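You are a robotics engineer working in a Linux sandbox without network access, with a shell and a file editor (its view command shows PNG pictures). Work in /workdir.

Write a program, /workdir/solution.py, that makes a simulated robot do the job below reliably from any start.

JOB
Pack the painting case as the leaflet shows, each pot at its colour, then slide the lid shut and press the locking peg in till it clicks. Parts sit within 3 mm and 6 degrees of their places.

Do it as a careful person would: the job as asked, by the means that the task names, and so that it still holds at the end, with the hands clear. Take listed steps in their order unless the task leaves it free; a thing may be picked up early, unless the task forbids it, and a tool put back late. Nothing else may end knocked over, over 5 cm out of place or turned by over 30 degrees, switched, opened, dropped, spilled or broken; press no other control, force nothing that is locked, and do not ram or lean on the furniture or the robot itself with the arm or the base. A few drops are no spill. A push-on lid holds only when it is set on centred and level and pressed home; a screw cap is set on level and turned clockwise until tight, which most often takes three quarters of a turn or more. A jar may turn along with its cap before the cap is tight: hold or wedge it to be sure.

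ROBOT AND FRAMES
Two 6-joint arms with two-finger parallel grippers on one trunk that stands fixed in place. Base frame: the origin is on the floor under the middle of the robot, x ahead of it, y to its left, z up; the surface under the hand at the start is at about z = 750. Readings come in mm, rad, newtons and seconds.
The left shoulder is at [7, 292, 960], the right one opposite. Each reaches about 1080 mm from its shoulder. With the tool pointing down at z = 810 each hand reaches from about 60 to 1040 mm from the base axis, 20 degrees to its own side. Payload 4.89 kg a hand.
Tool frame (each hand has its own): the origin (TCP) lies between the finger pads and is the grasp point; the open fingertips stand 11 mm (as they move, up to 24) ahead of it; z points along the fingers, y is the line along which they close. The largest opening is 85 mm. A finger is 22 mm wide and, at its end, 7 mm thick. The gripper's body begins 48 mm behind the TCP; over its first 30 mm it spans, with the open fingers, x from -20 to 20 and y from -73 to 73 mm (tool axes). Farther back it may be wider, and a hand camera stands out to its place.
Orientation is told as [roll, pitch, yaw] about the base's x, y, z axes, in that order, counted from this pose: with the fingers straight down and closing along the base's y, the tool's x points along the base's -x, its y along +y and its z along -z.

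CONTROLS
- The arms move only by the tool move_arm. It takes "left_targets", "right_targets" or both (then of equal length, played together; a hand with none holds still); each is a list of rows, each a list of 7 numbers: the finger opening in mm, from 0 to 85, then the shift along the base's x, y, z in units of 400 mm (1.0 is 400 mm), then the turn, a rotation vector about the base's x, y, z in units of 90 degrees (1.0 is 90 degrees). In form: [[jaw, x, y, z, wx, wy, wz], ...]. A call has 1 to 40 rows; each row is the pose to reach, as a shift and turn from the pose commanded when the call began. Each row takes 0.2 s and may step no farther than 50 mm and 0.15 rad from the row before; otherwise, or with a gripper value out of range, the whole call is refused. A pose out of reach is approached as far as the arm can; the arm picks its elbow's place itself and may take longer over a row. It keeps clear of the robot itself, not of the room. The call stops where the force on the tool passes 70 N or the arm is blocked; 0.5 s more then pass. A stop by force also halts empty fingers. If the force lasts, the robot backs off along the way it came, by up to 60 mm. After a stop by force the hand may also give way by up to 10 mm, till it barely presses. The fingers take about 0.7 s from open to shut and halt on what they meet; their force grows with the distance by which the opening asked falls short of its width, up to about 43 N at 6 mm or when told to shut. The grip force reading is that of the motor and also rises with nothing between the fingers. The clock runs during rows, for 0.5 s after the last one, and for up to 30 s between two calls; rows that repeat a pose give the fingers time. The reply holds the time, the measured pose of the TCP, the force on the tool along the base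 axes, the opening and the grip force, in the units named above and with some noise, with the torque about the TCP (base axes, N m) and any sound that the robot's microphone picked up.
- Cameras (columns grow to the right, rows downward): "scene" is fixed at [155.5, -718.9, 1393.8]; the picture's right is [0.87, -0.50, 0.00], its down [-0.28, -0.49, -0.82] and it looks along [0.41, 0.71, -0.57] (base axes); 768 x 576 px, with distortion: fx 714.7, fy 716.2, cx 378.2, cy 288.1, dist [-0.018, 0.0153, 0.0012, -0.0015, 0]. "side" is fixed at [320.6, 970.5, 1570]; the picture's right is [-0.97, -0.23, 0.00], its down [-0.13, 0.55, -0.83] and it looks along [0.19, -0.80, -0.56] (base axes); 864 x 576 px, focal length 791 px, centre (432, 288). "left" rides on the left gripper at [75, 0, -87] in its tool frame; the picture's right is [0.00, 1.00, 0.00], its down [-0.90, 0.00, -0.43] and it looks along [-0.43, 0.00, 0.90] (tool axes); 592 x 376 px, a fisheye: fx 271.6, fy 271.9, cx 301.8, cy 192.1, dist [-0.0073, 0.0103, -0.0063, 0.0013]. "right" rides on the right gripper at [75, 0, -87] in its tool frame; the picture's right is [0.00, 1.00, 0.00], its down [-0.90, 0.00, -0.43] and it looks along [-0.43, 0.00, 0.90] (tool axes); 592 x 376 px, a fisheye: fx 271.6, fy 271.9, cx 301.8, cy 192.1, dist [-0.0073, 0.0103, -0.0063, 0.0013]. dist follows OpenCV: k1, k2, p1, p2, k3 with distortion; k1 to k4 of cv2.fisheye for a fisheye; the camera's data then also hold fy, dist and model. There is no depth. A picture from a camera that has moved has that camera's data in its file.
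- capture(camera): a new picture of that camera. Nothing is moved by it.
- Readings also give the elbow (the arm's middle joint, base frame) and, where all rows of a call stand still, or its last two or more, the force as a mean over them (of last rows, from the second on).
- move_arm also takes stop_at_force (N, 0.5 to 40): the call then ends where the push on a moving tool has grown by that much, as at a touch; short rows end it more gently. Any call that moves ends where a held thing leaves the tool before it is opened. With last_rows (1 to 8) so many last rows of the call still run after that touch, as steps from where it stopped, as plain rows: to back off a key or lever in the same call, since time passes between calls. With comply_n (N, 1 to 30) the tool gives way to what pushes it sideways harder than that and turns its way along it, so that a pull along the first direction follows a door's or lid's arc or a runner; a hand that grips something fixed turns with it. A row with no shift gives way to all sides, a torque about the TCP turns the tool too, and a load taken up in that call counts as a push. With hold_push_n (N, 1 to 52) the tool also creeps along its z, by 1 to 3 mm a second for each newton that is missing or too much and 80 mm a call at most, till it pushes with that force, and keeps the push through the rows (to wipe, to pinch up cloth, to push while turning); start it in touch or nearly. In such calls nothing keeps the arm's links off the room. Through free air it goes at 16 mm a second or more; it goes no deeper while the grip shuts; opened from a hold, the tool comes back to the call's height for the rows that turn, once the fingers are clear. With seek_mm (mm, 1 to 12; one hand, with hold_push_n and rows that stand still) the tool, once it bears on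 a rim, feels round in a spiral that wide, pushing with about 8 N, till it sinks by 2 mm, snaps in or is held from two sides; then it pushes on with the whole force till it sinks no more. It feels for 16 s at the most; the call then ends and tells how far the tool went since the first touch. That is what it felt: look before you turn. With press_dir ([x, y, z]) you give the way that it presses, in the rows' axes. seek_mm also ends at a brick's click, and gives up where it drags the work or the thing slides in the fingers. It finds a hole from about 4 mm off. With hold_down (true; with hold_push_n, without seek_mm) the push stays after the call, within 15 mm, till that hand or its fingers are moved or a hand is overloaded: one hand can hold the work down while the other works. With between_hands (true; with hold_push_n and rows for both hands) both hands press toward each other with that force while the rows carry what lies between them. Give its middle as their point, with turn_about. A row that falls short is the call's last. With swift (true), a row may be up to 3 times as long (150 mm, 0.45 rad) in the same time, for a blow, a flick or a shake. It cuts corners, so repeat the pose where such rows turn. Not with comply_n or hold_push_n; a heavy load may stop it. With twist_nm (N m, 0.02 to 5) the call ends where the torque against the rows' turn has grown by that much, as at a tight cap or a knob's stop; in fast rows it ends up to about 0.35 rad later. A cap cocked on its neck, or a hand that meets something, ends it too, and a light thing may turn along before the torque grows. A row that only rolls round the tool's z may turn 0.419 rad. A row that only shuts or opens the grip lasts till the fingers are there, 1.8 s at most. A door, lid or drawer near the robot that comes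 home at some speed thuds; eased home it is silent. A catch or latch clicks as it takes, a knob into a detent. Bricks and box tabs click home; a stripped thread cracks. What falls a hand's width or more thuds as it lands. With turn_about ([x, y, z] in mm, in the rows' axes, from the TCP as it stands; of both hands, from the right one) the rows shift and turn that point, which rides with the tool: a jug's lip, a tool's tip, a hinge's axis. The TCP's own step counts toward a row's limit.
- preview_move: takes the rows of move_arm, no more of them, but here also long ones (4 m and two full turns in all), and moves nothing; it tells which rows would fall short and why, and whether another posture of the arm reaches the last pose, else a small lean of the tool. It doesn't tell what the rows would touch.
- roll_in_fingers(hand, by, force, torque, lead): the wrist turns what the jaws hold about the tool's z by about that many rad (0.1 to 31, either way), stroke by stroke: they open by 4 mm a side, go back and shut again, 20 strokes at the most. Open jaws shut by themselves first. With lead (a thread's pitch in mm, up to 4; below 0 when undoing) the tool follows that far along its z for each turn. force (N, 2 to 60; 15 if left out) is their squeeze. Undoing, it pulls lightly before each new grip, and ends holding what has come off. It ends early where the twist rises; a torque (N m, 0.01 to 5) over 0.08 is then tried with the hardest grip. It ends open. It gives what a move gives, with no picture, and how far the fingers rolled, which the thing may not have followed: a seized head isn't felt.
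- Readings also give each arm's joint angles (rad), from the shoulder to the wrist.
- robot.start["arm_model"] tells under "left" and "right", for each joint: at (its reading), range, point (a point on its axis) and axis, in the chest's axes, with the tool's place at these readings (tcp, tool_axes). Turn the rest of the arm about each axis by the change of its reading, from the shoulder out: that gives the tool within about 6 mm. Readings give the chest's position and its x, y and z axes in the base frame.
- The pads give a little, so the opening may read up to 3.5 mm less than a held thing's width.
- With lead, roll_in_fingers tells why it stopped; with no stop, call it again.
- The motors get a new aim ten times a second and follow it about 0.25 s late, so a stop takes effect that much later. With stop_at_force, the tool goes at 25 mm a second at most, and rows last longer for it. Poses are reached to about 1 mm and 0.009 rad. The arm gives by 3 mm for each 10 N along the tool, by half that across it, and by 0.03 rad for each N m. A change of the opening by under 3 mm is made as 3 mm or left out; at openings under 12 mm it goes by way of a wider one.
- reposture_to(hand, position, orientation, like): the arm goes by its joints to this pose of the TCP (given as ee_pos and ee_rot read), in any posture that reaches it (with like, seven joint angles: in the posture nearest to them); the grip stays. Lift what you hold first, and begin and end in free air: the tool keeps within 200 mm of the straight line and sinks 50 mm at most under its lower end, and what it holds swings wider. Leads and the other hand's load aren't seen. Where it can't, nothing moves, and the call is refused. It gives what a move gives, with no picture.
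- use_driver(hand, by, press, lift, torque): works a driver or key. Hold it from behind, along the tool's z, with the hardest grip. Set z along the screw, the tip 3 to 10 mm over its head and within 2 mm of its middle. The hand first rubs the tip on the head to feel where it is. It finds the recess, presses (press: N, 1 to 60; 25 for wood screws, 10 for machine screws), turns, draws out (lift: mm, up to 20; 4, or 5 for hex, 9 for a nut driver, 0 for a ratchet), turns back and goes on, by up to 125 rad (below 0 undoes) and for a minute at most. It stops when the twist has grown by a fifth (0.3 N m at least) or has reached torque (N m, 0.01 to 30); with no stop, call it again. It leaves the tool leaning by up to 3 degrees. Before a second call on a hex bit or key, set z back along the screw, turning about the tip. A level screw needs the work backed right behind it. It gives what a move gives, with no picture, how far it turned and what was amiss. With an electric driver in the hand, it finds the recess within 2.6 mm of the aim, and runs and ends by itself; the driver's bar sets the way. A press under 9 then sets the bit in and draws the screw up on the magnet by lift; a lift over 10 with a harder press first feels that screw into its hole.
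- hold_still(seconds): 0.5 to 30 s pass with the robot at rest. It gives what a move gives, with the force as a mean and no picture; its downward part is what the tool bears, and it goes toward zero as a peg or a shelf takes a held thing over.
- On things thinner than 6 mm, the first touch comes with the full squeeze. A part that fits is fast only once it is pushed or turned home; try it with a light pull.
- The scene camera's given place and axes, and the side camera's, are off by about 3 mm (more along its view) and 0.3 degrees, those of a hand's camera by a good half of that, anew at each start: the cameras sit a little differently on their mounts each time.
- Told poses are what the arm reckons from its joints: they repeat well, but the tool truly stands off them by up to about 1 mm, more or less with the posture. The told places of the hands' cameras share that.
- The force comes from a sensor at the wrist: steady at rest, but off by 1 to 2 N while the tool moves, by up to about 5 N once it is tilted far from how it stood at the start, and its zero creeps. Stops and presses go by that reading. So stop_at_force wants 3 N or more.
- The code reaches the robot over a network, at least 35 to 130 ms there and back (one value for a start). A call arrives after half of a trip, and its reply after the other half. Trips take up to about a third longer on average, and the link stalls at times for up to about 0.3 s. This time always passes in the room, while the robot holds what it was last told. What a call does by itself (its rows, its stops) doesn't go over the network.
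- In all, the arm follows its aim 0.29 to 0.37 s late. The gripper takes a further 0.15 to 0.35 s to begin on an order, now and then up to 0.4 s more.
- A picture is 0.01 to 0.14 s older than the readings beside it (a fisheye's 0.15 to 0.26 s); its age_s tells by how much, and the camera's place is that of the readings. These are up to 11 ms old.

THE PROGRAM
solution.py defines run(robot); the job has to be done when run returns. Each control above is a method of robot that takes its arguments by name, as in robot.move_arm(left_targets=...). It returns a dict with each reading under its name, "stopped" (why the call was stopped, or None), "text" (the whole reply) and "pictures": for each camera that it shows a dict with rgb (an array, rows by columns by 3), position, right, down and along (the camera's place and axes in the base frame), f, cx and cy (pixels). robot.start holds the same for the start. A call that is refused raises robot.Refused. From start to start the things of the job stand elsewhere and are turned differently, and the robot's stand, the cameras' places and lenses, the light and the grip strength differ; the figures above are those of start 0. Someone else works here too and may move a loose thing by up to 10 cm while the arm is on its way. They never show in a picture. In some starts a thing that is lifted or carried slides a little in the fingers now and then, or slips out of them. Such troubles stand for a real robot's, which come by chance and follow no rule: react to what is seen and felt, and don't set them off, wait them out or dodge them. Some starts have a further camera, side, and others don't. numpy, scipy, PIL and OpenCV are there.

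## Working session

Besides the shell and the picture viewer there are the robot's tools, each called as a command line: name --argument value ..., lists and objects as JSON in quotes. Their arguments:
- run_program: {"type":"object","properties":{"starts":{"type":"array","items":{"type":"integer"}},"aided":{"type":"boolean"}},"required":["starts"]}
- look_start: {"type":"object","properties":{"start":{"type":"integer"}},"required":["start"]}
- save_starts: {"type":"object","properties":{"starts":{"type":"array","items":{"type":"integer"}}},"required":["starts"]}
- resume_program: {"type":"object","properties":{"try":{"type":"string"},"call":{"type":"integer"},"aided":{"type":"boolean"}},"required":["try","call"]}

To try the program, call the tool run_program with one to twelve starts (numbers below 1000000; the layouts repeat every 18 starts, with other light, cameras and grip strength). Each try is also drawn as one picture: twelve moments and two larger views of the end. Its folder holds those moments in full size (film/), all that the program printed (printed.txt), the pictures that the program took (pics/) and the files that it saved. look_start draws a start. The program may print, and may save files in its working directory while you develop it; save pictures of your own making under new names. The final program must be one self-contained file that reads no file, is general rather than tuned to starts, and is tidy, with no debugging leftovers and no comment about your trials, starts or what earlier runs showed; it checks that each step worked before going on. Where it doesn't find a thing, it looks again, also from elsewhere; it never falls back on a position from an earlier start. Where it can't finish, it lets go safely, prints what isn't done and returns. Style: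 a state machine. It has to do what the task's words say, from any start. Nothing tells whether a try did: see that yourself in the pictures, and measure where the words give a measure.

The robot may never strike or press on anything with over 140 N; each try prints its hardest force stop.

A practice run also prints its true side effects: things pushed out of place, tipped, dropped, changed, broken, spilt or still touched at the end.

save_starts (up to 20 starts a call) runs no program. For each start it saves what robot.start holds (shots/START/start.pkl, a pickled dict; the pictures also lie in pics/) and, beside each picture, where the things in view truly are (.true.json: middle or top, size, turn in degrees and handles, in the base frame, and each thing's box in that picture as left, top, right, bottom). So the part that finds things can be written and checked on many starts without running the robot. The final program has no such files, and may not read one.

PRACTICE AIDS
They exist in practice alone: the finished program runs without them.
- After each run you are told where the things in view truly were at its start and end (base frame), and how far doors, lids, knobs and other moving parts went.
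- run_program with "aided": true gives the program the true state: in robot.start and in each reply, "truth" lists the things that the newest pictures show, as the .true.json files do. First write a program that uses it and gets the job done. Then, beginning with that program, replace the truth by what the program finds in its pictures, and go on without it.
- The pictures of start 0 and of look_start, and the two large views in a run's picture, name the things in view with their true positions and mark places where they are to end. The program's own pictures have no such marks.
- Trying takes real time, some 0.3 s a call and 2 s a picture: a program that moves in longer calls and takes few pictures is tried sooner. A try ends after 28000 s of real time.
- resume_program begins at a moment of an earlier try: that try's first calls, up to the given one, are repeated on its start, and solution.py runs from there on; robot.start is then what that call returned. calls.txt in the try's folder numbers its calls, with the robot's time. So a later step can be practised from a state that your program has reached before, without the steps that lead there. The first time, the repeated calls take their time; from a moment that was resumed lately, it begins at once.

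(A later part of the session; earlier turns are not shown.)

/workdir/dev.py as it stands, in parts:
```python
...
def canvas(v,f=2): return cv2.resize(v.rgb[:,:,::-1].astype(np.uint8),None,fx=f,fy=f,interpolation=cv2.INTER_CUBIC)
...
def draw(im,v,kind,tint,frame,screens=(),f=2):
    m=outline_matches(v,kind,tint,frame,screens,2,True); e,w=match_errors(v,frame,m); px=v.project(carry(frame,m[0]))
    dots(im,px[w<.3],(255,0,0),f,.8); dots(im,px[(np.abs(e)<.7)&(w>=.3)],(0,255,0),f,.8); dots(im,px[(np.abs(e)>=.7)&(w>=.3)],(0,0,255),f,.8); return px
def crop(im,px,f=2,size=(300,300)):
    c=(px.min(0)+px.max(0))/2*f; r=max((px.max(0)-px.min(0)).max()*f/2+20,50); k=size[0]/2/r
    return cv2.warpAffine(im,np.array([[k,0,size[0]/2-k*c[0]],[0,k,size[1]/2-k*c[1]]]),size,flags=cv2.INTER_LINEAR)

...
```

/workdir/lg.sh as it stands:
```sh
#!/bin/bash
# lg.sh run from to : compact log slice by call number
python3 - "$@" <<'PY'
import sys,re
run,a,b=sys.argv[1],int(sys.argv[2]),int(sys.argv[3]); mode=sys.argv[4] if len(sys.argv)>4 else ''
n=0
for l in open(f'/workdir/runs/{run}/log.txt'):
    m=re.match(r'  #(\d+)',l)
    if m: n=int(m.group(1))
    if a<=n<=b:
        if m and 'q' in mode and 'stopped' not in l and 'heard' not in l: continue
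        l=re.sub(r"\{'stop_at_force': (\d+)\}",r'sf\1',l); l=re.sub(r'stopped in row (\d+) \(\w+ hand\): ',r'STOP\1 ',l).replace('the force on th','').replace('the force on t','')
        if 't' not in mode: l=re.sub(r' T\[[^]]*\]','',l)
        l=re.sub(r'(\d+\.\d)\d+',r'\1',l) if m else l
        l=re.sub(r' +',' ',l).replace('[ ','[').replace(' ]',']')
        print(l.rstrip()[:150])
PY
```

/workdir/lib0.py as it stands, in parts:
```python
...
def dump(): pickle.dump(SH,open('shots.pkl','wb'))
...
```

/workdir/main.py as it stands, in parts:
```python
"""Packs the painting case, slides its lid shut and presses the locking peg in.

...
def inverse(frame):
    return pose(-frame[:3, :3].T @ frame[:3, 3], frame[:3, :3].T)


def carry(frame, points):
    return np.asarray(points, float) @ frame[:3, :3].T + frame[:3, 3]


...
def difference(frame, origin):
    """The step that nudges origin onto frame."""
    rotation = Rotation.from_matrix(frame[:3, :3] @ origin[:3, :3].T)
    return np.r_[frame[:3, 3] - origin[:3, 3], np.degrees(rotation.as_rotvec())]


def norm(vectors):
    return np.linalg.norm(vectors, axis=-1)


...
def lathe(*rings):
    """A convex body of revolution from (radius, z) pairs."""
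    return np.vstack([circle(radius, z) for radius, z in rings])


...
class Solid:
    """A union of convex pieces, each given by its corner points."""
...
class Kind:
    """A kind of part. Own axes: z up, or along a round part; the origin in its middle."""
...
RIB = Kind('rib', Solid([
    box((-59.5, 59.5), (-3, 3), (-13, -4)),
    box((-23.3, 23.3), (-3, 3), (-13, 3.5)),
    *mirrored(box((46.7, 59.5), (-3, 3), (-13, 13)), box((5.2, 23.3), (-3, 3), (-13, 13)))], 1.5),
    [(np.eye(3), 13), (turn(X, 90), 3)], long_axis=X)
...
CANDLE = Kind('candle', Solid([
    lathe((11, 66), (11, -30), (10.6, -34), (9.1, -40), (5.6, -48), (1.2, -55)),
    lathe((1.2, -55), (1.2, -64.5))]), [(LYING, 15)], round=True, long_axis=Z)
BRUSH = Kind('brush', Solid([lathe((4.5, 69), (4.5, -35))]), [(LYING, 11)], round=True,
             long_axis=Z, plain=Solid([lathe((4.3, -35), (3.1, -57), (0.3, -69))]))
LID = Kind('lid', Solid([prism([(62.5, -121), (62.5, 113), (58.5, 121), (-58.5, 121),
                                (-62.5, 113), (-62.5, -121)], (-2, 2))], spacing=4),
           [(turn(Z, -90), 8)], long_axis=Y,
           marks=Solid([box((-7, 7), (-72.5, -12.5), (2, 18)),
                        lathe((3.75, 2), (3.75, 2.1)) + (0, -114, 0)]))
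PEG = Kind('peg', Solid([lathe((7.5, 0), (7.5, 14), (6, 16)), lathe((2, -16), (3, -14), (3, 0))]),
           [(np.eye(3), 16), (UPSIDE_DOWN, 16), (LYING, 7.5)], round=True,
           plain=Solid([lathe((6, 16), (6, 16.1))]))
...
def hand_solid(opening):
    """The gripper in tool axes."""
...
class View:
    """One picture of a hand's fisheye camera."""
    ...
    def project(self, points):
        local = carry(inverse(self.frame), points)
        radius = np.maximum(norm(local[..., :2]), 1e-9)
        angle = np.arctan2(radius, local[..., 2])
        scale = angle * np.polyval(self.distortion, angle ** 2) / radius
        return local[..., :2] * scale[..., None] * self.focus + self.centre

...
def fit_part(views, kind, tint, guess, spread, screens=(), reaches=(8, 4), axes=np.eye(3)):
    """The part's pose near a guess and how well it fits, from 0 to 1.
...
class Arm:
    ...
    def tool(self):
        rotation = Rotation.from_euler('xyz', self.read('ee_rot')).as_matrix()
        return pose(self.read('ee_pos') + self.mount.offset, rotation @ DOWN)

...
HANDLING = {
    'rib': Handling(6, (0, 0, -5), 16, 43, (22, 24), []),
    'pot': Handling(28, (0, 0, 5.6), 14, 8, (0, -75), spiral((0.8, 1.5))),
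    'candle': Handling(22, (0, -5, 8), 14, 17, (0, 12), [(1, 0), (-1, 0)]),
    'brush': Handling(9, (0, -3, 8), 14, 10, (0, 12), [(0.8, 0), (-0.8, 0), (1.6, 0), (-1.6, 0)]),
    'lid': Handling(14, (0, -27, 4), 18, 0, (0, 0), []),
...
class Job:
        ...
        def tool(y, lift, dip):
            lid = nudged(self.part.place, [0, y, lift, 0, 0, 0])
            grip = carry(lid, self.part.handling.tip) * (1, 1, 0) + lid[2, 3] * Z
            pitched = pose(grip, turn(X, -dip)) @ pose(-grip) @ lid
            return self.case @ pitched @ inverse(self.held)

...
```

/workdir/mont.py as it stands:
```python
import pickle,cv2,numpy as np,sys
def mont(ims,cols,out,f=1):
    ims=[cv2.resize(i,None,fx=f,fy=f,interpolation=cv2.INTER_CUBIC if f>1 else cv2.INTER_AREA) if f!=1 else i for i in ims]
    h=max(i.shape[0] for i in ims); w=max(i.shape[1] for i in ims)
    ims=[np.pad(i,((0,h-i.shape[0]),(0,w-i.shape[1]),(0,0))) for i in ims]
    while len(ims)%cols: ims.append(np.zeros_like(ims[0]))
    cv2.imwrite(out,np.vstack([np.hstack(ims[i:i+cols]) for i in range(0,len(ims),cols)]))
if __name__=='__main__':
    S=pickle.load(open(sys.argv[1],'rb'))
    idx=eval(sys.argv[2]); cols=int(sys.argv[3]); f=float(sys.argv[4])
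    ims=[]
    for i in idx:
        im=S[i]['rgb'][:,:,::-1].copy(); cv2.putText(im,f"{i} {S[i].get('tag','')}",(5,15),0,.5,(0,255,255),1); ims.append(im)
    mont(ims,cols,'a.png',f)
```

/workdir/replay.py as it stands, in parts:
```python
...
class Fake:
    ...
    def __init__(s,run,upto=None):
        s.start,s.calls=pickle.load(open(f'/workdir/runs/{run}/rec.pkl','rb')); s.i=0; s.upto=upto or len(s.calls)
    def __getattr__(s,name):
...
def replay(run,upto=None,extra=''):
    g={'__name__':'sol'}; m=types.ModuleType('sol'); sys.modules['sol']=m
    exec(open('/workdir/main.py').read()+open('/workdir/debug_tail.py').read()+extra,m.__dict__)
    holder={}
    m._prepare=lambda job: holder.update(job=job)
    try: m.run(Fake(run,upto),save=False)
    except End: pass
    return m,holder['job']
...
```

View /workdir/a.png

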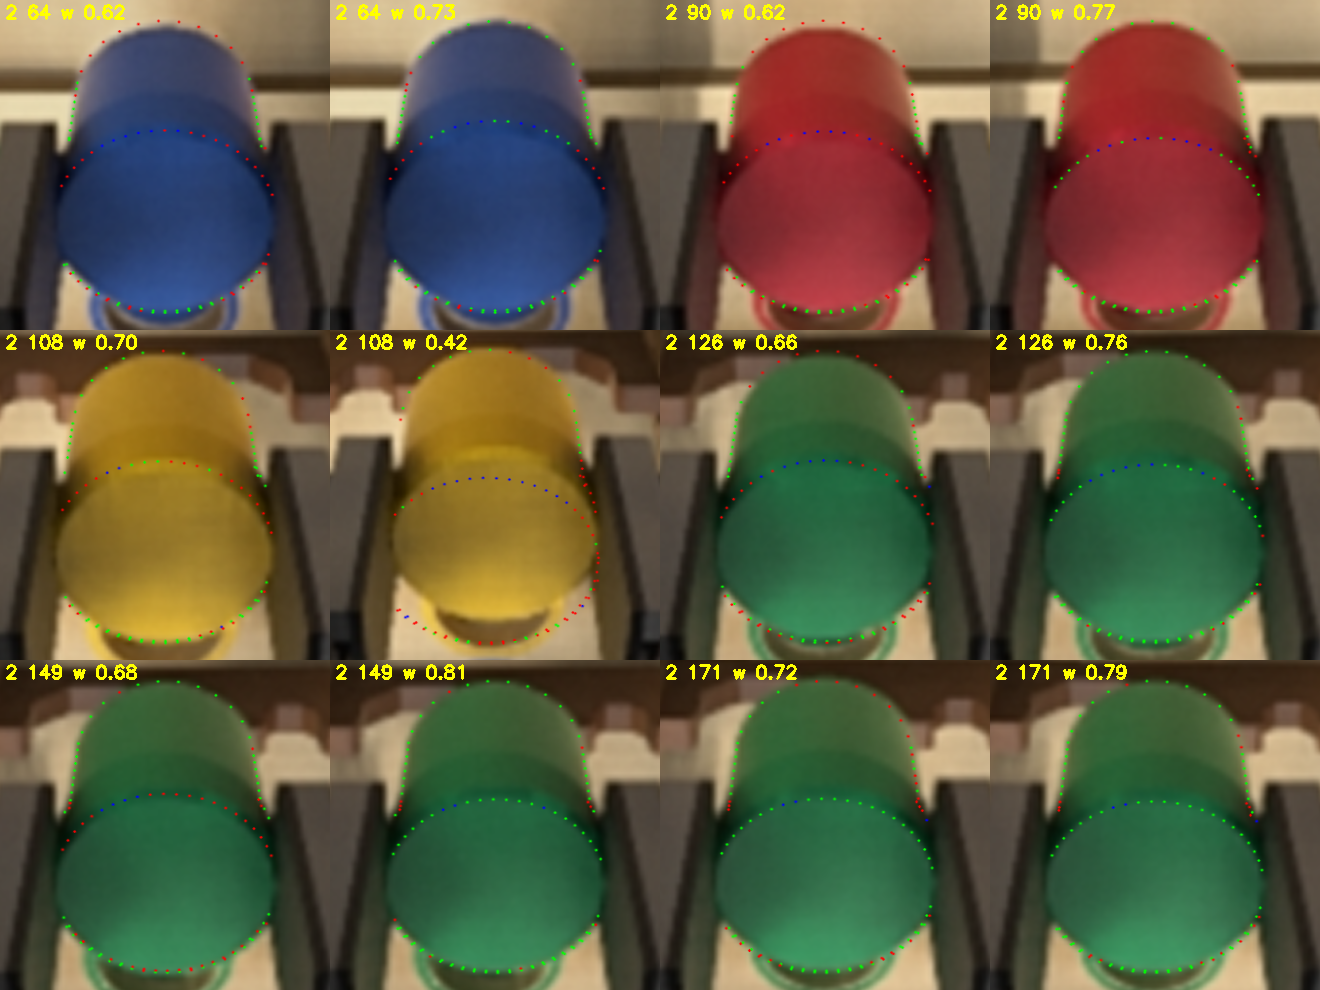

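```bash
cd /workdir && cat > t10.py <<'E'
from replay import *
data=[]
for run in ['011_start0','011_start1','011_start2']:
    m,job=replay(run,200)
    start,calls=pickle.load(open(f'runs/{run}/rec.pkl','rb'))
    seen=set()
    for n,who,views,kind,tint,frame,q in m._FITS:
        v=views[0]
        if len(views)==1 and norm(frame[:3,3]-v.tool[:3,3])<45 and n not in seen and calls[n-1][0]=='capture':
            seen.add(n); tr=calls[n-1][2].get('truth')
            ts=[t for t in tr if t['name'].endswith(kind.name) and (kind.name!='pot' or t['name'].startswith(tint))]
            if not ts: continue
            t=min(ts,key=lambda t:norm(np.array(t['centre'])-v.tool[:3,3]))
            tc=[t for t in tr if t['name']=='painting case']
            off=np.array(tc[0]['centre'])-[0,0,24]-job.case[:3,3] if tc else 0
            print(run,n,tint,'held',(inverse(v.tool)@frame)[:3,3],'true',carry(inverse(v.tool),t['centre']),t['tilt'],t['size'])
            v.mount=types.SimpleNamespace(**v.mount.__dict__)
            data.append((run,n,dict(v.__dict__,hand=None),kind.name,tint,frame,t))
pickle.dump(data,open('inhand.pkl','wb'))
E
python3 t10.py
```

```text
calls 200 cpu 11
011_start0 31 brown held [ 0.36  0.45 19.37] true [-1.59 -0.26 20.36] 1 [6.0, 119.0, 26.0]
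011_start0 47 brown held [ 0.33  0.68 19.15] true [-0.45  0.61 19.86] 1 [6.0, 119.0, 26.0]
011_start0 64 blue held [-0.35  0.82 29.69] true [ 0.68  0.16 29.5 ] 1 [28.0, 28.0, 31.0]
011_start0 90 red held [ 0.51  0.71 29.71] true [ 0.74 -0.09 29.3 ] 0 [28.0, 28.0, 31.0]
011_start0 113 red held [-1.87  0.84 32.47] true [ 1.2  -0.67 29.68] 1 [28.0, 28.0, 31.0]
011_start0 138 yellow held [ 0.25  0.43 29.7 ] true [ 1.06 -0.43 29.8 ] 1 [28.0, 28.0, 31.0]
011_start0 164 green held [ 0.22  0.58 29.32] true [ 0.75 -0.29 29.41] 1 [28.0, 28.0, 31.0]
011_start0 180 white held [ 8.3   0.47 19.44] true [ 8.06 -1.35 20.64] 91 [22.0, 22.0, 132.0]
011_start0 196 white held [ 8.19  0.33 19.31] true [ 8.01 -1.57 19.84] 90 [22.0, 22.0, 132.0]
calls 200 cpu 13
011_start1 31 brown held [ 0.54 -0.31 19.14] true [ 1.3  -0.4  19.64] 0 [6.0, 119.0, 26.0]
011_start1 47 brown held [ 0.66 -0.39 18.59] true [ 2.42  0.04 19.43] 1 [6.0, 119.0, 26.0]
011_start1 64 blue held [-0.16 -0.51 29.52] true [-0.89  0.15 30.7 ] 1 [28.0, 28.0, 31.0]
011_start1 82 red held [-0.18 -0.79 29.95] true [-0.22 -0.26 29.8 ] 0 [28.0, 28.0, 31.0]
011_start1 97 yellow held [-0.73 -0.57 29.38] true [-0.63 -0.08 30.11] 1 [28.0, 28.0, 31.0]
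011_start1 114 green held [ 0.14 -0.79 29.35] true [-0.19  0.1  29.1 ] 0 [28.0, 28.0, 31.0]
011_start1 132 white held [ 8.02 -0.1  19.18] true [ 8.01  0.8  20.74] 91 [22.0, 22.0, 132.0]
011_start1 148 white held [ 8.13 -0.   18.59] true [ 7.38  0.5  18.38] 91 [22.0, 22.0, 132.0]
011_start1 165 purple held [ 8.29 -0.61 21.61] true [ 7.41  0.47 23.33] 92 [9.0, 9.0, 138.0]
011_start1 180 pink held [-27.6   -0.96  28.43] true [-28.96   0.61  22.02] 0 [242.0, 125.0, 20.0]
011_start1 200 brass held [ 0.32  0.33 28.29] true [ 0.64 -0.6  29.8 ] 2 [15.0, 15.0, 32.0]
calls 200 cpu 11
011_start2 31 brown held [ 0.58 -0.29 19.63] true [ 2.04  1.48 21.8 ] 1 [6.0, 119.0, 26.0]
011_start2 47 brown held [-0.3  -0.6  19.44] true [ 1.49  1.47 20.3 ] 0 [6.0, 119.0, 26.0]
011_start2 64 blue held [-0.01 -0.28 29.86] true [-1.22  0.29 29.49] 0 [28.0, 28.0, 31.0]
011_start2 90 red held [-0.28 -0.45 29.54] true [-1.71  0.06 29.81] 0 [28.0, 28.0, 31.0]
011_start2 108 yellow held [-0.46 -0.6  29.71] true [-0.9   0.05 28.8 ] 0 [28.0, 28.0, 31.0]
011_start2 126 green held [ 0.3  -0.2  29.75] true [-1.22  0.81 30.99] 1 [28.0, 28.0, 31.0]
011_start2 149 green held [-2.49 -0.17 33.36] true [-1.51  0.61 30.01] 1 [28.0, 28.0, 31.0]
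011_start2 171 green held [-2.78 -0.43 33.59] true [-0.6   0.99 30.04] 1 [28.0, 28.0, 31.0]
011_start2 193 green held [-2.74 -0.73 33.63] true [-0.8   0.12 30.34] 0 [28.0, 28.0, 31.0]
```

```bash
cd /workdir && cat > t11.py <<'E'
from dev import *
data=pickle.load(open('inhand.pkl','rb'))
def mk(d):
    v=View.__new__(View); v.__dict__.update(d); v.hand=hand_solid(27.5); return v
P=[(mk(d),tint,fr) for run,n,d,k,tint,fr,t in data if k=='pot' and abs((inverse(d['tool'])@fr)[0,3])<1.5]
def test(name,kind):
    R=[]
    for v,tint,fr in P:
        f0,q0=fit_part([v],kind,tint,fr,(.1,.3,.1,.1,.1,.5),reaches=(3,),axes=v.tool[:3,:3])
        f,q=fit_part([v],kind,tint,fr,(3,.5,5,.5,6,1),reaches=(3,),axes=v.tool[:3,:3])
        d=difference(f,fr); a=v.tool[:3,:3]; R.append([q0,q,*(a.T@d[:3]),(a.T@d[3:])[1]])
    R=np.array(R); print(name,R.mean(0),R.std(0)[2:])
def pot(rb=13,rc=14,cb=0,ct=0,zc=7.5,plain=True):
    return Kind('pot',Solid([lathe((rb-cb,-15.5),(rb,-15.5+cb+1e-3),(rb,zc)),lathe((rc,zc),(rc,15.5-ct-1e-3),(rc-ct,15.5))]),[],round=True,plain=Solid([lathe((rc-ct-.4,15.5),(rc-ct-.4,15.6))]) if plain else None)
for kw in [{},dict(plain=False),dict(cb=1,plain=False),dict(cb=2,plain=False),dict(cb=1.5,ct=1,plain=False),dict(cb=1.5,ct=1),dict(rb=12.5,plain=False),dict(rb=12.5,cb=1,plain=False),dict(rb=12.5,cb=1),dict(rb=12.5,cb=1,ct=1),dict(rb=12.5,cb=1,rc=13.7)]:
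    test(str(kw),pot(**kw))
v=P[0][0]; im=canvas(v,6); c=v.project(P[0][2][:3,3])*6; c=c.astype(int)
T=[]
for v,t,fr in P[:12:2]:
    im=canvas(v,5); c=(v.project(fr[:3,3])*5).astype(int); T.append(im[c[1]-230:c[1]+270,c[0]-215:c[0]+215])
cv2.imwrite('a.png',np.vstack([np.hstack(T[:3]),np.hstack(T[3:6])]))
E
python3 t11.py
```

```text
{} [ 0.67  0.75 -2.03 -0.02  2.64  1.6 ] [0.52 0.13 0.6  0.73]
{'plain': False} [ 0.75  0.84 -0.61 -0.05  0.94 -2.32] [0.32 0.14 0.45 0.9 ]
{'cb': 1, 'plain': False} [ 0.79  0.84 -0.52 -0.03  1.01 -0.79] [0.37 0.13 0.48 0.87]
{'cb': 2, 'plain': False} [ 0.78  0.84 -0.3  -0.03  0.95  0.85] [0.45 0.13 0.58 0.86]
{'cb': 1.5, 'ct': 1, 'plain': False} [ 0.79  0.83 -0.02 -0.02 -0.34  1.15] [0.42 0.14 0.57 1.09]
{'cb': 1.5, 'ct': 1} [ 0.7   0.74  0.78  0.03 -1.6  -0.57] [0.42 0.2  0.56 0.82]
{'rb': 12.5, 'plain': False} [ 0.69  0.75  0.85 -0.14 -0.75 -2.81] [0.72 0.21 0.92 1.17]
{'rb': 12.5, 'cb': 1, 'plain': False} [ 0.71  0.77  0.97 -0.1  -0.71 -1.44] [0.49 0.18 0.6  1.1 ]
{'rb': 12.5, 'cb': 1} [ 0.64  0.71 -0.67 -0.03  1.29  3.19] [0.52 0.19 0.65 0.71]
{'rb': 12.5, 'cb': 1, 'ct': 1} [ 0.72  0.76  1.52 -0.02 -2.48 -0.01] [0.41 0.18 0.59 0.78]
{'rb': 12.5, 'cb': 1, 'rc': 13.7} [ 0.69  0.74  0.36 -0.05 -0.31  1.49] [0.71 0.17 0.91 1.45]
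```

View /workdir/a.png

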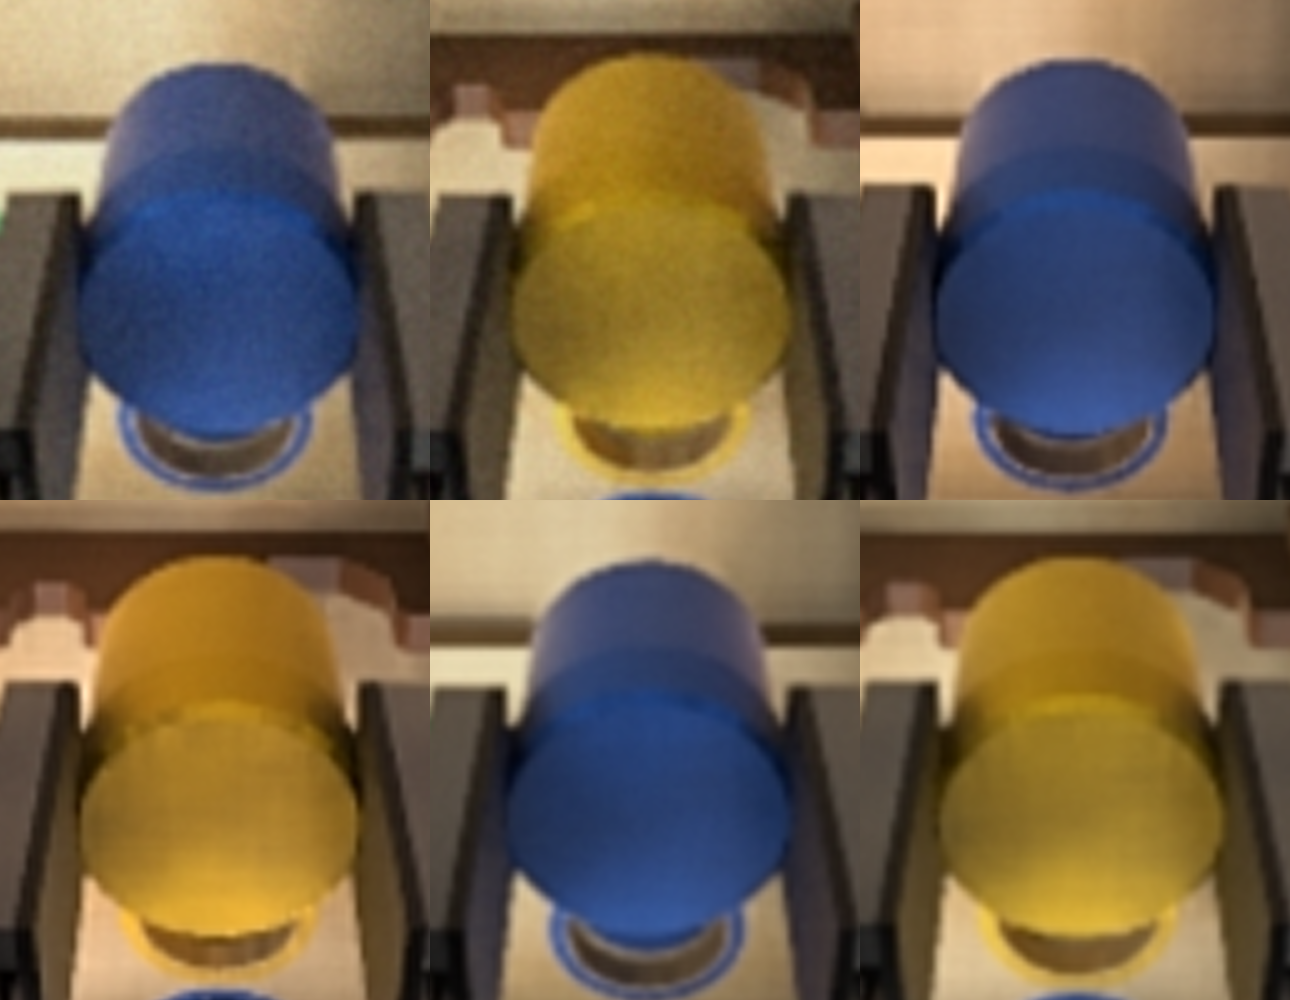

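```bash
cd /workdir && sed -i 's/replay(run,200)/replay(run,{"0":236,"1":270,"2":290}[run[-1]])/; s/^            print(run.*$//' t10.py && python3 t10.py >/dev/null && cat > t11.py <<'E'
from dev import *
data=pickle.load(open('inhand.pkl','rb'))
def mk(d,w):
    v=View.__new__(View); v.__dict__.update(d); v.hand=hand_solid(w); return v
def test(name,kind,each=False):
    P=[(mk(d,HANDLING[k].width-.4),tint,fr) for run,n,d,k,tint,fr,t in data if k==kind.name and (k!='pot' or abs((inverse(d['tool'])@fr)[0,3])<1.5)]
    R=[]
    for v,tint,fr in P:
        f0,q0=fit_part([v],kind,tint,fr,(.1,.3,.1,.1,.1,.5),reaches=(3,),axes=v.tool[:3,:3])
        f,q=fit_part([v],kind,tint,fr,(3,.5,5,.5,6,1),reaches=(16,8,4),axes=v.tool[:3,:3])
        d=difference(f,fr); a=v.tool[:3,:3]; R.append([q0,q,*(a.T@d[:3]),(a.T@d[3:])[1]])
    R=np.array(R); print(name,len(R),R.mean(0),R.std(0)[2:])
    if each: print(R)
    return P
def pot(rb=13,rc=14,cb=0,ct=0,zc=7.5,plain=0,zp=15.5):
    return Kind('pot',Solid([lathe((rb-cb,-15.5),(rb,-15.5+cb+1e-3),(rb,zc)),lathe((rc,zc),(rc,15.5-ct-1e-3),(rc-ct,15.5))]),[],round=True,plain=Solid([lathe((plain,zp),(plain,zp+.1))]) if plain else None)
if __name__=='__main__':
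  for kw in [dict(cb=1,ct=1),dict(cb=1,ct=1,plain=13),dict(cb=1,ct=.8,plain=13.2),dict(cb=1.2,ct=1,plain=13),dict(cb=1,ct=.6)]:
    test(str(kw),pot(**kw))
  T=[]
  for k in (RIB,CANDLE,BRUSH,LID,PEG):
    P=test(k.name,k,True)
    v,t,fr=P[0]; im=canvas(v,4); px=draw(im,v,k,t,fr,(),4); T.append(crop(im,px,4,(500,500)))
  T.append(T[0]*0); cv2.imwrite('a.png',np.vstack([np.hstack(T[:3]),np.hstack(T[3:6])]))
E
python3 t11.py
```

```text
{'cb': 1, 'ct': 1} 13 [ 0.79  0.8  -0.32 -0.09 -0.43  1.43] [0.5  0.24 1.47 3.84]
{'cb': 1, 'ct': 1, 'plain': 13} 13 [ 0.76  0.75 -0.04 -0.08 -0.92  1.36] [0.45 0.28 1.48 3.3 ]
{'cb': 1, 'ct': 0.8, 'plain': 13.2} 13 [ 0.76  0.76 -0.42 -0.1  -0.31  2.13] [0.46 0.28 1.55 3.62]
{'cb': 1.2, 'ct': 1, 'plain': 13} 13 [ 0.76  0.75  0.07 -0.1  -1.12  1.67] [0.45 0.31 1.57 3.64]
{'cb': 1, 'ct': 0.6} 13 [ 0.82  0.79 -0.24 -0.11 -0.47  1.27] [0.64 0.24 2.25 3.32]
rib 6 [ 0.82  0.84 -1.02  0.03  4.18  2.81] [0.57 0.06 2.38 2.53]
[[ 0.79  0.83 -2.17  0.04  6.23  4.01]
 [ 0.82  0.84 -0.95  0.04  1.57 -0.74]
 [ 0.84  0.83 -0.96 -0.02  4.92  4.81]
 [ 0.8   0.81 -0.82 -0.05  6.32  3.65]
 [ 0.86  0.87 -0.96  0.15  5.75  5.67]
 [ 0.83  0.85 -0.27  0.    0.27 -0.56]]
candle 6 [ 0.83  0.85 -0.48  0.01  0.31  0.09] [0.29 0.01 0.53 0.26]
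[[ 0.81  0.83 -0.82 -0.01  0.12 -0.08]
 [ 0.85  0.86 -0.25  0.01  0.14  0.16]
 [ 0.79  0.82 -0.16  0.    0.68 -0.07]
 [ 0.87  0.87 -0.2   0.   -0.34  0.28]
 [ 0.83  0.83 -0.81 -0.01 -0.02  0.51]
 [ 0.84  0.87 -0.67  0.03  1.29 -0.27]]
brush 3 [ 0.71  0.67 -2.03 -0.04  4.88 -3.44] [1.2  0.12 2.92 1.51]
[[ 0.75  0.71 -3.72  0.03  8.99 -5.53]
 [ 0.67  0.66 -1.27 -0.21  3.09 -2.77]
 [ 0.7   0.65 -1.1   0.07  2.56 -2.03]]
lid 2 [ 0.68  0.71 -0.23  0.04  1.11  0.39] [0.03 0.15 0.23 0.07]
[[ 0.67  0.71 -0.21  0.19  0.88  0.31]
 [ 0.7   0.71 -0.26 -0.11  1.34  0.46]]
peg 4 [ 0.8   0.86 -1.16  0.16  1.79  0.63] [0.63 0.09 0.86 0.04]
[[ 0.76  0.83 -1.65  0.22  2.41  0.66]
 [ 0.77  0.84 -1.49  0.17  2.32  0.67]
 [ 0.79  0.87 -1.41  0.23  2.11  0.59]
 [ 0.88  0.91 -0.08  0.01  0.31  0.59]]
```

View /workdir/a.png

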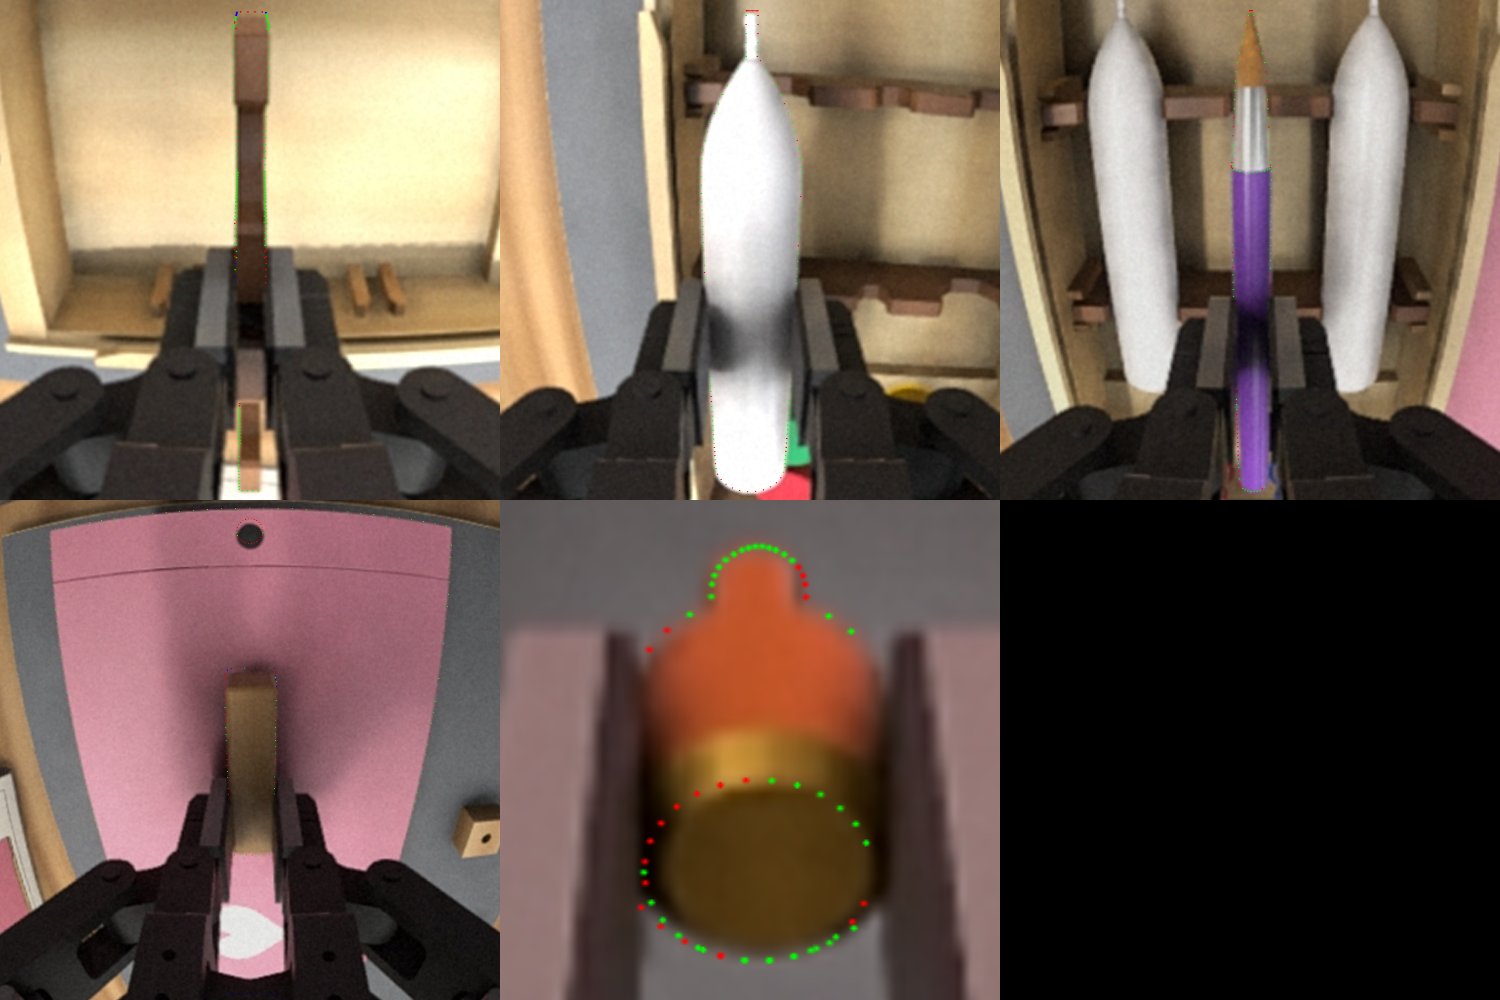

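```bash
cd /workdir && cat > t12.py <<'E'
from t11 import *
def peg(rp=3,rt=6,ch=2,cb=0,rr=2,plain=True):
    return Kind('peg',Solid([lathe((7.5-cb,0),(7.5,cb+1e-3),(7.5,16-ch),(rt,16)),lathe((rr,-16),(rp,-14),(rp,0))]),[],round=True,plain=Solid([lathe((rt,16),(rt,16.1))]) if plain else None)
for kw in [{},dict(rp=2.7,rr=1.7),dict(rt=5.5),dict(rt=5.5,rp=2.7,rr=1.7),dict(rt=5.5,cb=.5),dict(rt=5.7,ch=1.8,cb=.5),dict(plain=False),dict(rt=5.5,plain=False),dict(rt=5.5,rp=2.8,rr=1.8,cb=.5)]:
    test(str(kw),peg(**kw))
E
python3 t12.py
```

```text
{} 4 [ 0.8   0.86 -1.16  0.16  1.79  0.63] [0.63 0.09 0.86 0.04]
{'rp': 2.7, 'rr': 1.7} 4 [ 0.78  0.87 -1.17  0.12  2.01  1.28] [0.59 0.06 0.79 0.04]
{'rt': 5.5} 4 [ 0.75  0.81 -0.17  0.18  0.28 -0.61] [0.77 0.11 1.07 0.13]
{'rt': 5.5, 'rp': 2.7, 'rr': 1.7} 4 [ 0.75  0.82  0.26  0.13 -0.12 -0.1 ] [0.69 0.08 0.94 0.09]
{'rt': 5.5, 'cb': 0.5} 4 [ 0.76  0.83  0.14  0.18 -0.15 -0.71] [0.66 0.11 0.91 0.09]
{'rt': 5.7, 'ch': 1.8, 'cb': 0.5} 4 [ 0.77  0.85 -0.42  0.19  0.76 -0.15] [0.65 0.1  0.9  0.07]
{'plain': False} 4 [ 0.88  0.91 -1.09  0.06  1.71  0.45] [0.59 0.06 0.81 0.08]
{'rt': 5.5, 'plain': False} 4 [ 0.87  0.91 -1.    0.07  1.52  0.52] [0.6  0.06 0.84 0.08]
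{'rt': 5.5, 'rp': 2.8, 'rr': 1.8, 'cb': 0.5} 4 [ 0.77  0.84  0.21  0.15 -0.12 -0.31] [0.68 0.09 0.93 0.09]
```

```bash
cd /workdir && ./lg.sh 011_start1 172 262 | cut -c1-140
```

```text
 #172 296.5 r7 p[-117.5 21.1 116.2] r[0.6 -0.1 96.0] F[-0.2, -0.7, -1.1] w84.8
 #173 capture right
 best pink 1 2 0.83 [-175.12 41.99 10.15] z[0.01 -0.01 1.] x[0.99 0.11 -0.01]
 #174 298.6 r6 p[-171.5 13.6 83.3] r[0.2 -0.6 95.9] F[0.3, 0.5, 0.1] w31.7
 #175 capture right
 best pink 2 4 0.82 [-174.91 41.89 10.77] z[0.01 -0.01 1.] x[0.99 0.11 -0.01]
> grasp lid
 #176 302.0 r11 p[-171.4 14.3 38.7] r[0.2 -0.6 95.9] F[-0.8, 0.3, -0.3] w31.7 sf5
 #177 303.3 r1 p[-171.4 14.3 38.7] r[0.2 -0.6 95.9] F[-0.5, 0.3, -0.1] w14.1
> slide_lid lid
 #178 305.0 r5 p[-171.0 13.7 87.1] r[0.2 -0.6 95.9] F[-0.9, -0.2, -1.9] w14.1
 #179 309.3 r18 p[-0.0 -267.7 86.8] r[0. -0.6 90.1] F[-0.8, -0.2, -1.1] w14.1
 #180 capture right
 fit pink 0.66 [-0.22 -0.96 0.14] [0.08 -0.13 -0.26]
 #181 310.6 r2 p[-1.1 -268.1 75.5] r[0. -0.6 90.1] F[-1.1, -0.6, -1.4] w14.1
 #182 311.7 r2 p[-1.2 -268.1 71.8] r[0.1 -0.1 90.1] F[0.3, 0.0, -0.9] w14.1
 #183 314.8 r12 p[-0.6 -221.2 71.5] r[0.0 -0.1 90.1] F[-0.9, -1.1, -1.7] w14.1 sf4
 #184 318.3 r14 p[-0.8 -151.6 70.2] r[0. -0.5 90.1] F[-0.2, -0.2, -0.8] w14.1 sf5
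 #185 322.0 r15 p[-0.8 -81.2 70.8] r[0.4 -0.6 90.1] F[-0.4, -0.2, -2.4] w14.1 sf5
 #186 325.1 r11 p[-0.9 -30.2 70.1] r[0.4 -0.6 90.1] F[-0.2, -0.4, -1.5] w14.1 sf5 STOP11 the force on
> release lid truth [-1.71 -1.58 48.15] -90.0 0
 #187 326.4 r1 p[-1.0 -30.2 71.2] r[0.4 -0.6 90.1] F[-0.2, 0.0, -0.8] w22.4
 #188 327.8 r3 p[-0.1 -30.8 105.8] r[0.4 -0.6 90.1] F[-0.5, -0.2, -0.8] w22.4
> check lid truth [-1.71 -1.58 48.15] -90.0 0
 #189 329.5 r5 p[0.1 -60.4 100.1] r[0. -0.1 89.6] F[-1.0, 0.6, -0.2] w85.1
 #190 capture right
 case 0.7 [-0.03 -1.04 0.12 0.03]
 fit pink 0.77 [-0.01 2.11 -0.24] [0.11 0.14 -0.02]
> note_packed lid truth [-1.68 -0.54 48.03] -90.0 0
> choose lid
> search peg truth [-199.68 -185.54 15.03] 57.0 0
> locate peg
 #191 334.4 r20 p[-126.1 -168.5 122.5] r[-0.1 -0.2 -66.9] F[-0.2, -0.1, 0.0] w85.1
 #192 336.5 r7 p[-145.3 -184.6 126.1] r[-0.2 -0.2 -90.0] F[-0.3, 0.7, -0.2] w85.1
 #193 capture right
 best brass 1 3 0.77 [-200.93 -187.21 11.23] z[-0.01 -0.04 1.] x[1. -0.08 0.01]
 #194 338.7 r6 p[-201.7 -190.2 92.0] r[0.8 2.0 -90.1] F[-0.4, -0.7, -0.3] w28.8
 #195 capture right
 best brass 2 5 0.79 [-199.5 -185.25 16.22] z[-0. -0.03 1.] x[1. -0.01 0.]
> grasp peg
 #196 341.9 r11 p[-199.3 -186.6 44.4] r[0.1 1.7 -90.1] F[-0.4, -0.2, 0.1] w28.8 sf5
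 #197 343.2 r1 p[-199.3 -186.6 44.4] r[0.1 1.7 -90.1] F[-0.4, -0.2, 0.1] w14.7
> align peg truth [-199.68 -185.54 15.03] 57.0 1
 #198 345.2 r6 p[-199.2 -186.6 111.9] r[0.1 1.7 -90.1] F[-0.3, 0.0, -0.8] w14.7
 #199 348.5 r13 p[-0.0 -117.2 111.8] r[0. 0.1 -90.1] F[-0.7, 0.1, -0.7] w14.7
 #200 capture right
 fit brass 0.76 [0.01 0.33 0.02] [0.03 -0.01 0.]
 case 0.6 [-0.3 -6.52 -0.19 0.]
> insert peg
 #201 349.8 r2 p[0.2 -117.0 91.5] r[0. 0.1 -90.1] F[-0.2, 0.1, -0.2] w14.7
 #202 351.2 r10 p[0.3 -117.1 87.5] r[0. 0.1 -90.1] F[-0.9, 0.3, 0.1] w14.7 sf4 STOP4
 #203 352.7 r4 p[0.1 -117.0 90.0] r[0. 0.1 -90.1] F[-0.6, -0.1, -0.5] w14.7
 #204 354.0 r9 p[0.2 -117.1 87.6] r[0. 0.1 -90.1] F[-0.3, -0.4, -0.1] w14.7 sf4 STOP3
 #205 355.5 r4 p[0.1 -117.2 90.4] r[0. 0.1 -89.6] F[-0.3, -0.4, -1.0] w14.7
 #206 356.8 r9 p[0.0 -117.7 87.6] r[0. 0.1 -89.6] F[-0.6, 0.7, -0.1] w14.7 sf4 STOP3
 #207 358.3 r4 p[1.0 -117.3 90.2] r[0. 0.1 -90.1] F[-0.9, -0.4, -0.5] w14.7
 #208 359.6 r9 p[1.2 -117.3 87.4] r[0. 0.1 -90.1] F[0.7, -0.2, -0.3] w14.7 sf4 STOP4
 #209 361.1 r4 p[-0.8 -117.3 90.3] r[0. 0.1 -90.1] F[0.3, -0.5, -1.2] w14.7
 #210 362.4 r9 p[-0.8 -117.3 87.6] r[0. 0.1 -90.1] F[-0.2, 0.0, 0.4] w14.7 sf4 STOP3
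 #211 363.9 r4 p[0.2 -116.0 90.5] r[-0.2 -0.4 -89.6] F[-0.6, 0.1, -1.1] w14.7
 #212 365.2 r9 p[0.4 -116.1 87.4] r[-0.1 -0.4 -89.6] F[-0.7, 0.0, 0.1] w14.7 sf4 STOP4
 #213 366.9 r5 p[0.1 -118.4 90.3] r[0. 0.1 -90.1] F[-0.7, 1.1, -1.0] w14.7
 #214 368.2 r9 p[0.5 -118.5 87.7] r[0. 0.1 -90.1] F[-0.6, -0.2, -0.5] w14.7 sf4 STOP3
 #215 369.7 r4 p[0.3 -117.1 90.2] r[0. 0.1 -90.1] F[-0.4, 0.1, -1.4] w14.7
 #216 371.0 r9 p[0.5 -117.2 87.5] r[0. 0.1 -90.1] F[-0.1, 0.0, -0.2] w14.7 sf4 STOP4
 #217 372.5 r4 p[-0.9 -117.8 90.5] r[0. 0.1 -89.6] F[-0.4, 0.1, -0.9] w14.7
 #218 373.8 r9 p[-0.8 -117.8 87.5] r[0. 0.1 -89.6] F[-0.2, 0.2, 0.2] w14.7 sf4 STOP3
> withdraw peg
 #219 375.3 r4 p[-1.0 -118.0 112.7] r[0. 0.1 -89.6] F[-1.0, 0.1, -1.1] w14.7
> align peg truth [-1.68 -117.54 83.03] 57.0 2
 #220 377.0 r5 p[0.4 -117.4 111.7] r[0. 0.1 -90.1] F[-0.4, -0.2, -0.4] w14.7
 #221 capture right
 fit brass 0.77 [0.08 0.17 0.07] [0.03 -0.01 0.]
 case 0.6 [-0.28 -7.65 -0.16 0.]
> insert peg
 #222 378.2 r2 p[-0.5 -116.8 91.8] r[0. 0.1 -90.1] F[-1.0, 0.2, -0.9] w14.7
 #223 379.6 r10 p[-0.1 -116.9 87.5] r[0. 0.1 -90.1] F[-0.8, 0.1, -0.1] w14.7 sf4 STOP4
 #224 381.1 r4 p[-0.3 -117.1 90.2] r[0. 0.0 -89.6] F[-0.5, 0.6, -0.6] w14.7
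 #225 382.4 r9 p[-0.2 -116.9 87.5] r[0. 0.0 -89.6] F[-0.2, 0.6, -0.5] w14.7 sf4 STOP3
 #226 383.9 r4 p[0.4 -117.4 90.3] r[0. 0.1 -90.1] F[-1.3, 0.1, -1.2] w14.7
 #227 385.2 r9 p[0.5 -117.2 87.6] r[0. 0.1 -90.1] F[-0.7, 0.2, -0.1] w14.7 sf4 STOP4
 #228 386.7 r4 p[0.5 -117.2 90.5] r[0. 0.1 -90.1] F[-0.3, 0.1, -1.6] w14.7
 #229 388.0 r9 p[0.6 -117.4 87.4] r[0. 0.1 -90.1] F[-0.3, 0.6, -0.4] w14.7 sf4 STOP4
 #230 389.5 r4 p[-0.6 -117.6 90.3] r[0. 0.0 -89.6] F[-0.2, -0.3, -1.4] w14.7
 #231 390.8 r9 p[-0.5 -117.7 87.3] r[0. 0.0 -89.6] F[-0.5, 0.6, 0.0] w14.7 sf4 STOP3
 #232 392.3 r4 p[0.0 -115.9 90.3] r[0. 0.1 -90.0] F[-0.1, 0.1, -0.5] w14.7
 #233 393.6 r9 p[0.1 -116.1 87.5] r[0. 0.1 -90.0] F[-0.5, 0.4, 0.4] w14.7 sf4 STOP4
 #234 395.3 r5 p[0.8 -118.8 90.1] r[0. 0.1 -90.0] F[-0.3, 0.7, -0.8] w14.7
 #235 396.6 r9 p[0.7 -118.7 87.6] r[0. 0.1 -90.0] F[0.0, 0.5, 0.0] w14.7 sf4 STOP3
 #236 398.1 r4 p[1.3 -117.7 90.3] r[-0.2 -0.2 -89.6] F[-0.4, 0.2, -1.3] w14.7
 #237 399.4 r9 p[1.1 -117.8 87.7] r[-0.2 -0.2 -89.6] F[-0.5, -0.4, -0.2] w14.7 sf4 STOP3
 #238 401.1 r5 p[-0.7 -117.1 89.9] r[0. 0.1 -90.0] F[-0.1, 0.0, -0.8] w14.7
 #239 402.4 r9 p[-0.7 -116.8 87.5] r[0. 0.1 -90.0] F[-0.6, 0.4, -0.5] w14.7 sf4 STOP3
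> withdraw peg
 #240 403.9 r4 p[-1.1 -117.0 112.4] r[0. 0.1 -90.0] F[0.3, 0.1, -1.7] w14.7
> align peg truth [-1.68 -116.54 83.03] 57.0 2
 #241 405.6 r5 p[-0.0 -117.3 110.7] r[0.4 -0.1 -90.0] F[0.0, 0.0, -0.9] w14.7
 #242 capture right
 fit brass 0.77 [0.05 0.39 0.04] [0.02 -0.01 0.]
 case 0.6 [-0.04 -6.57 -0.27 -0.]
> insert peg
 #243 406.6 r1 p[-0.1 -117.4 114.0] r[0.4 -0.1 -90.0] F[-0.3, 0.4, -1.7] w14.7
 #244 407.7 r2 p[-1.4 -115.5 93.4] r[0.8 -0.8 -90.1] F[-0.3, 0.2, -1.0] w14.7
 #245 409.3 r10 p[-1.2 -115.2 87.2] r[0.8 -0.6 -90.0] F[-0.8, 0.3, -0.8] w14.7 sf4 STOP5
 #246 410.8 r4 p[-1.2 -115.4 90.1] r[0.8 -0.6 -90.0] F[-0.7, 0.0, -1.2] w14.7
 #247 412.1 r8 p[-1.1 -115.0 87.5] r[0.8 -0.6 -90.0] F[-0.7, 0.4, 0.4] w14.7 sf4 STOP3
 #248 413.6 r4 p[-0.9 -117.0 90.4] r[0.9 -0.2 -89.6] F[-0.2, 0.5, -1.1] w14.7
 #249 414.9 r9 p[-0.8 -117.1 87.6] r[0.9 -0.2 -89.6] F[-0.1, 1.1, -0.5] w14.7 sf4 STOP4
 #250 416.4 r4 p[-0.1 -114.9 90.2] r[0.2 -0.6 -90.1] F[-0.7, 0.4, -1.5] w14.7
 #251 417.9 r9 p[0.3 -114.3 86.3] r[0.2 -0.5 -90.1] F[0.3, 0.5, -0.9] w14.7 sf4 STOP5
 #252 419.6 r5 p[-1.4 -116.8 89.3] r[0.8 -0.6 -90.1] F[-0.4, 0.4, -0.9] w14.7
 #253 420.8 r8 p[-1.2 -116.6 87.5] r[0.8 -0.6 -90.1] F[-0.1, 0.1, -0.1] w14.7 sf4 STOP3
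 #254 422.5 r5 p[-1.2 -114.5 90.0] r[1.0 -0.2 -89.5] F[-0.5, -0.2, -1.4] w14.7
 #255 424.2 r9 p[-1.1 -114.1 83.3] r[1.0 -0.1 -89.5] F[-0.2, 0.2, 0.1] w14.7 sf4 STOP6
 #256 425.9 r5 p[-1.2 -117.0 86.0] r[0.8 -0.6 -90.1] F[0.1, 1.0, -1.2] w14.7
 #257 427.2 r7 p[-1.3 -117.0 83.4] r[0.8 -0.6 -90.1] F[-0.4, 0.1, 0.2] w14.7 sf4 STOP3
 #258 429.0 r5 p[0.5 -115.7 86.7] r[0.8 -0.6 -90.1] F[-0.6, -0.2, -1.0] w14.7
 #259 430.1 r7 p[0.6 -115.7 85.8] r[0.8 -0.6 -90.1] F[-0.2, 0.1, -0.9] w14.7 sf4 STOP3
 #260 431.8 r5 p[-2.5 -115.5 89.1] r[0.2 -0.4 -89.5] F[-0.2, 0.3, -1.5] w14.7
 #261 433.1 r8 p[-2.2 -115.4 87.2] r[0.2 -0.4 -89.5] F[-0.3, 0.2, -1.0] w14.7 sf4 STOP3
> withdraw peg
 #262 434.6 r4 p[-2.6 -115.6 112.6] r[0.2 -0.4 -89.5] F[-1.4, 0.2, -1.4] w14.7
> align peg truth [-2.68 -115.54 83.03] 57.0 2
```

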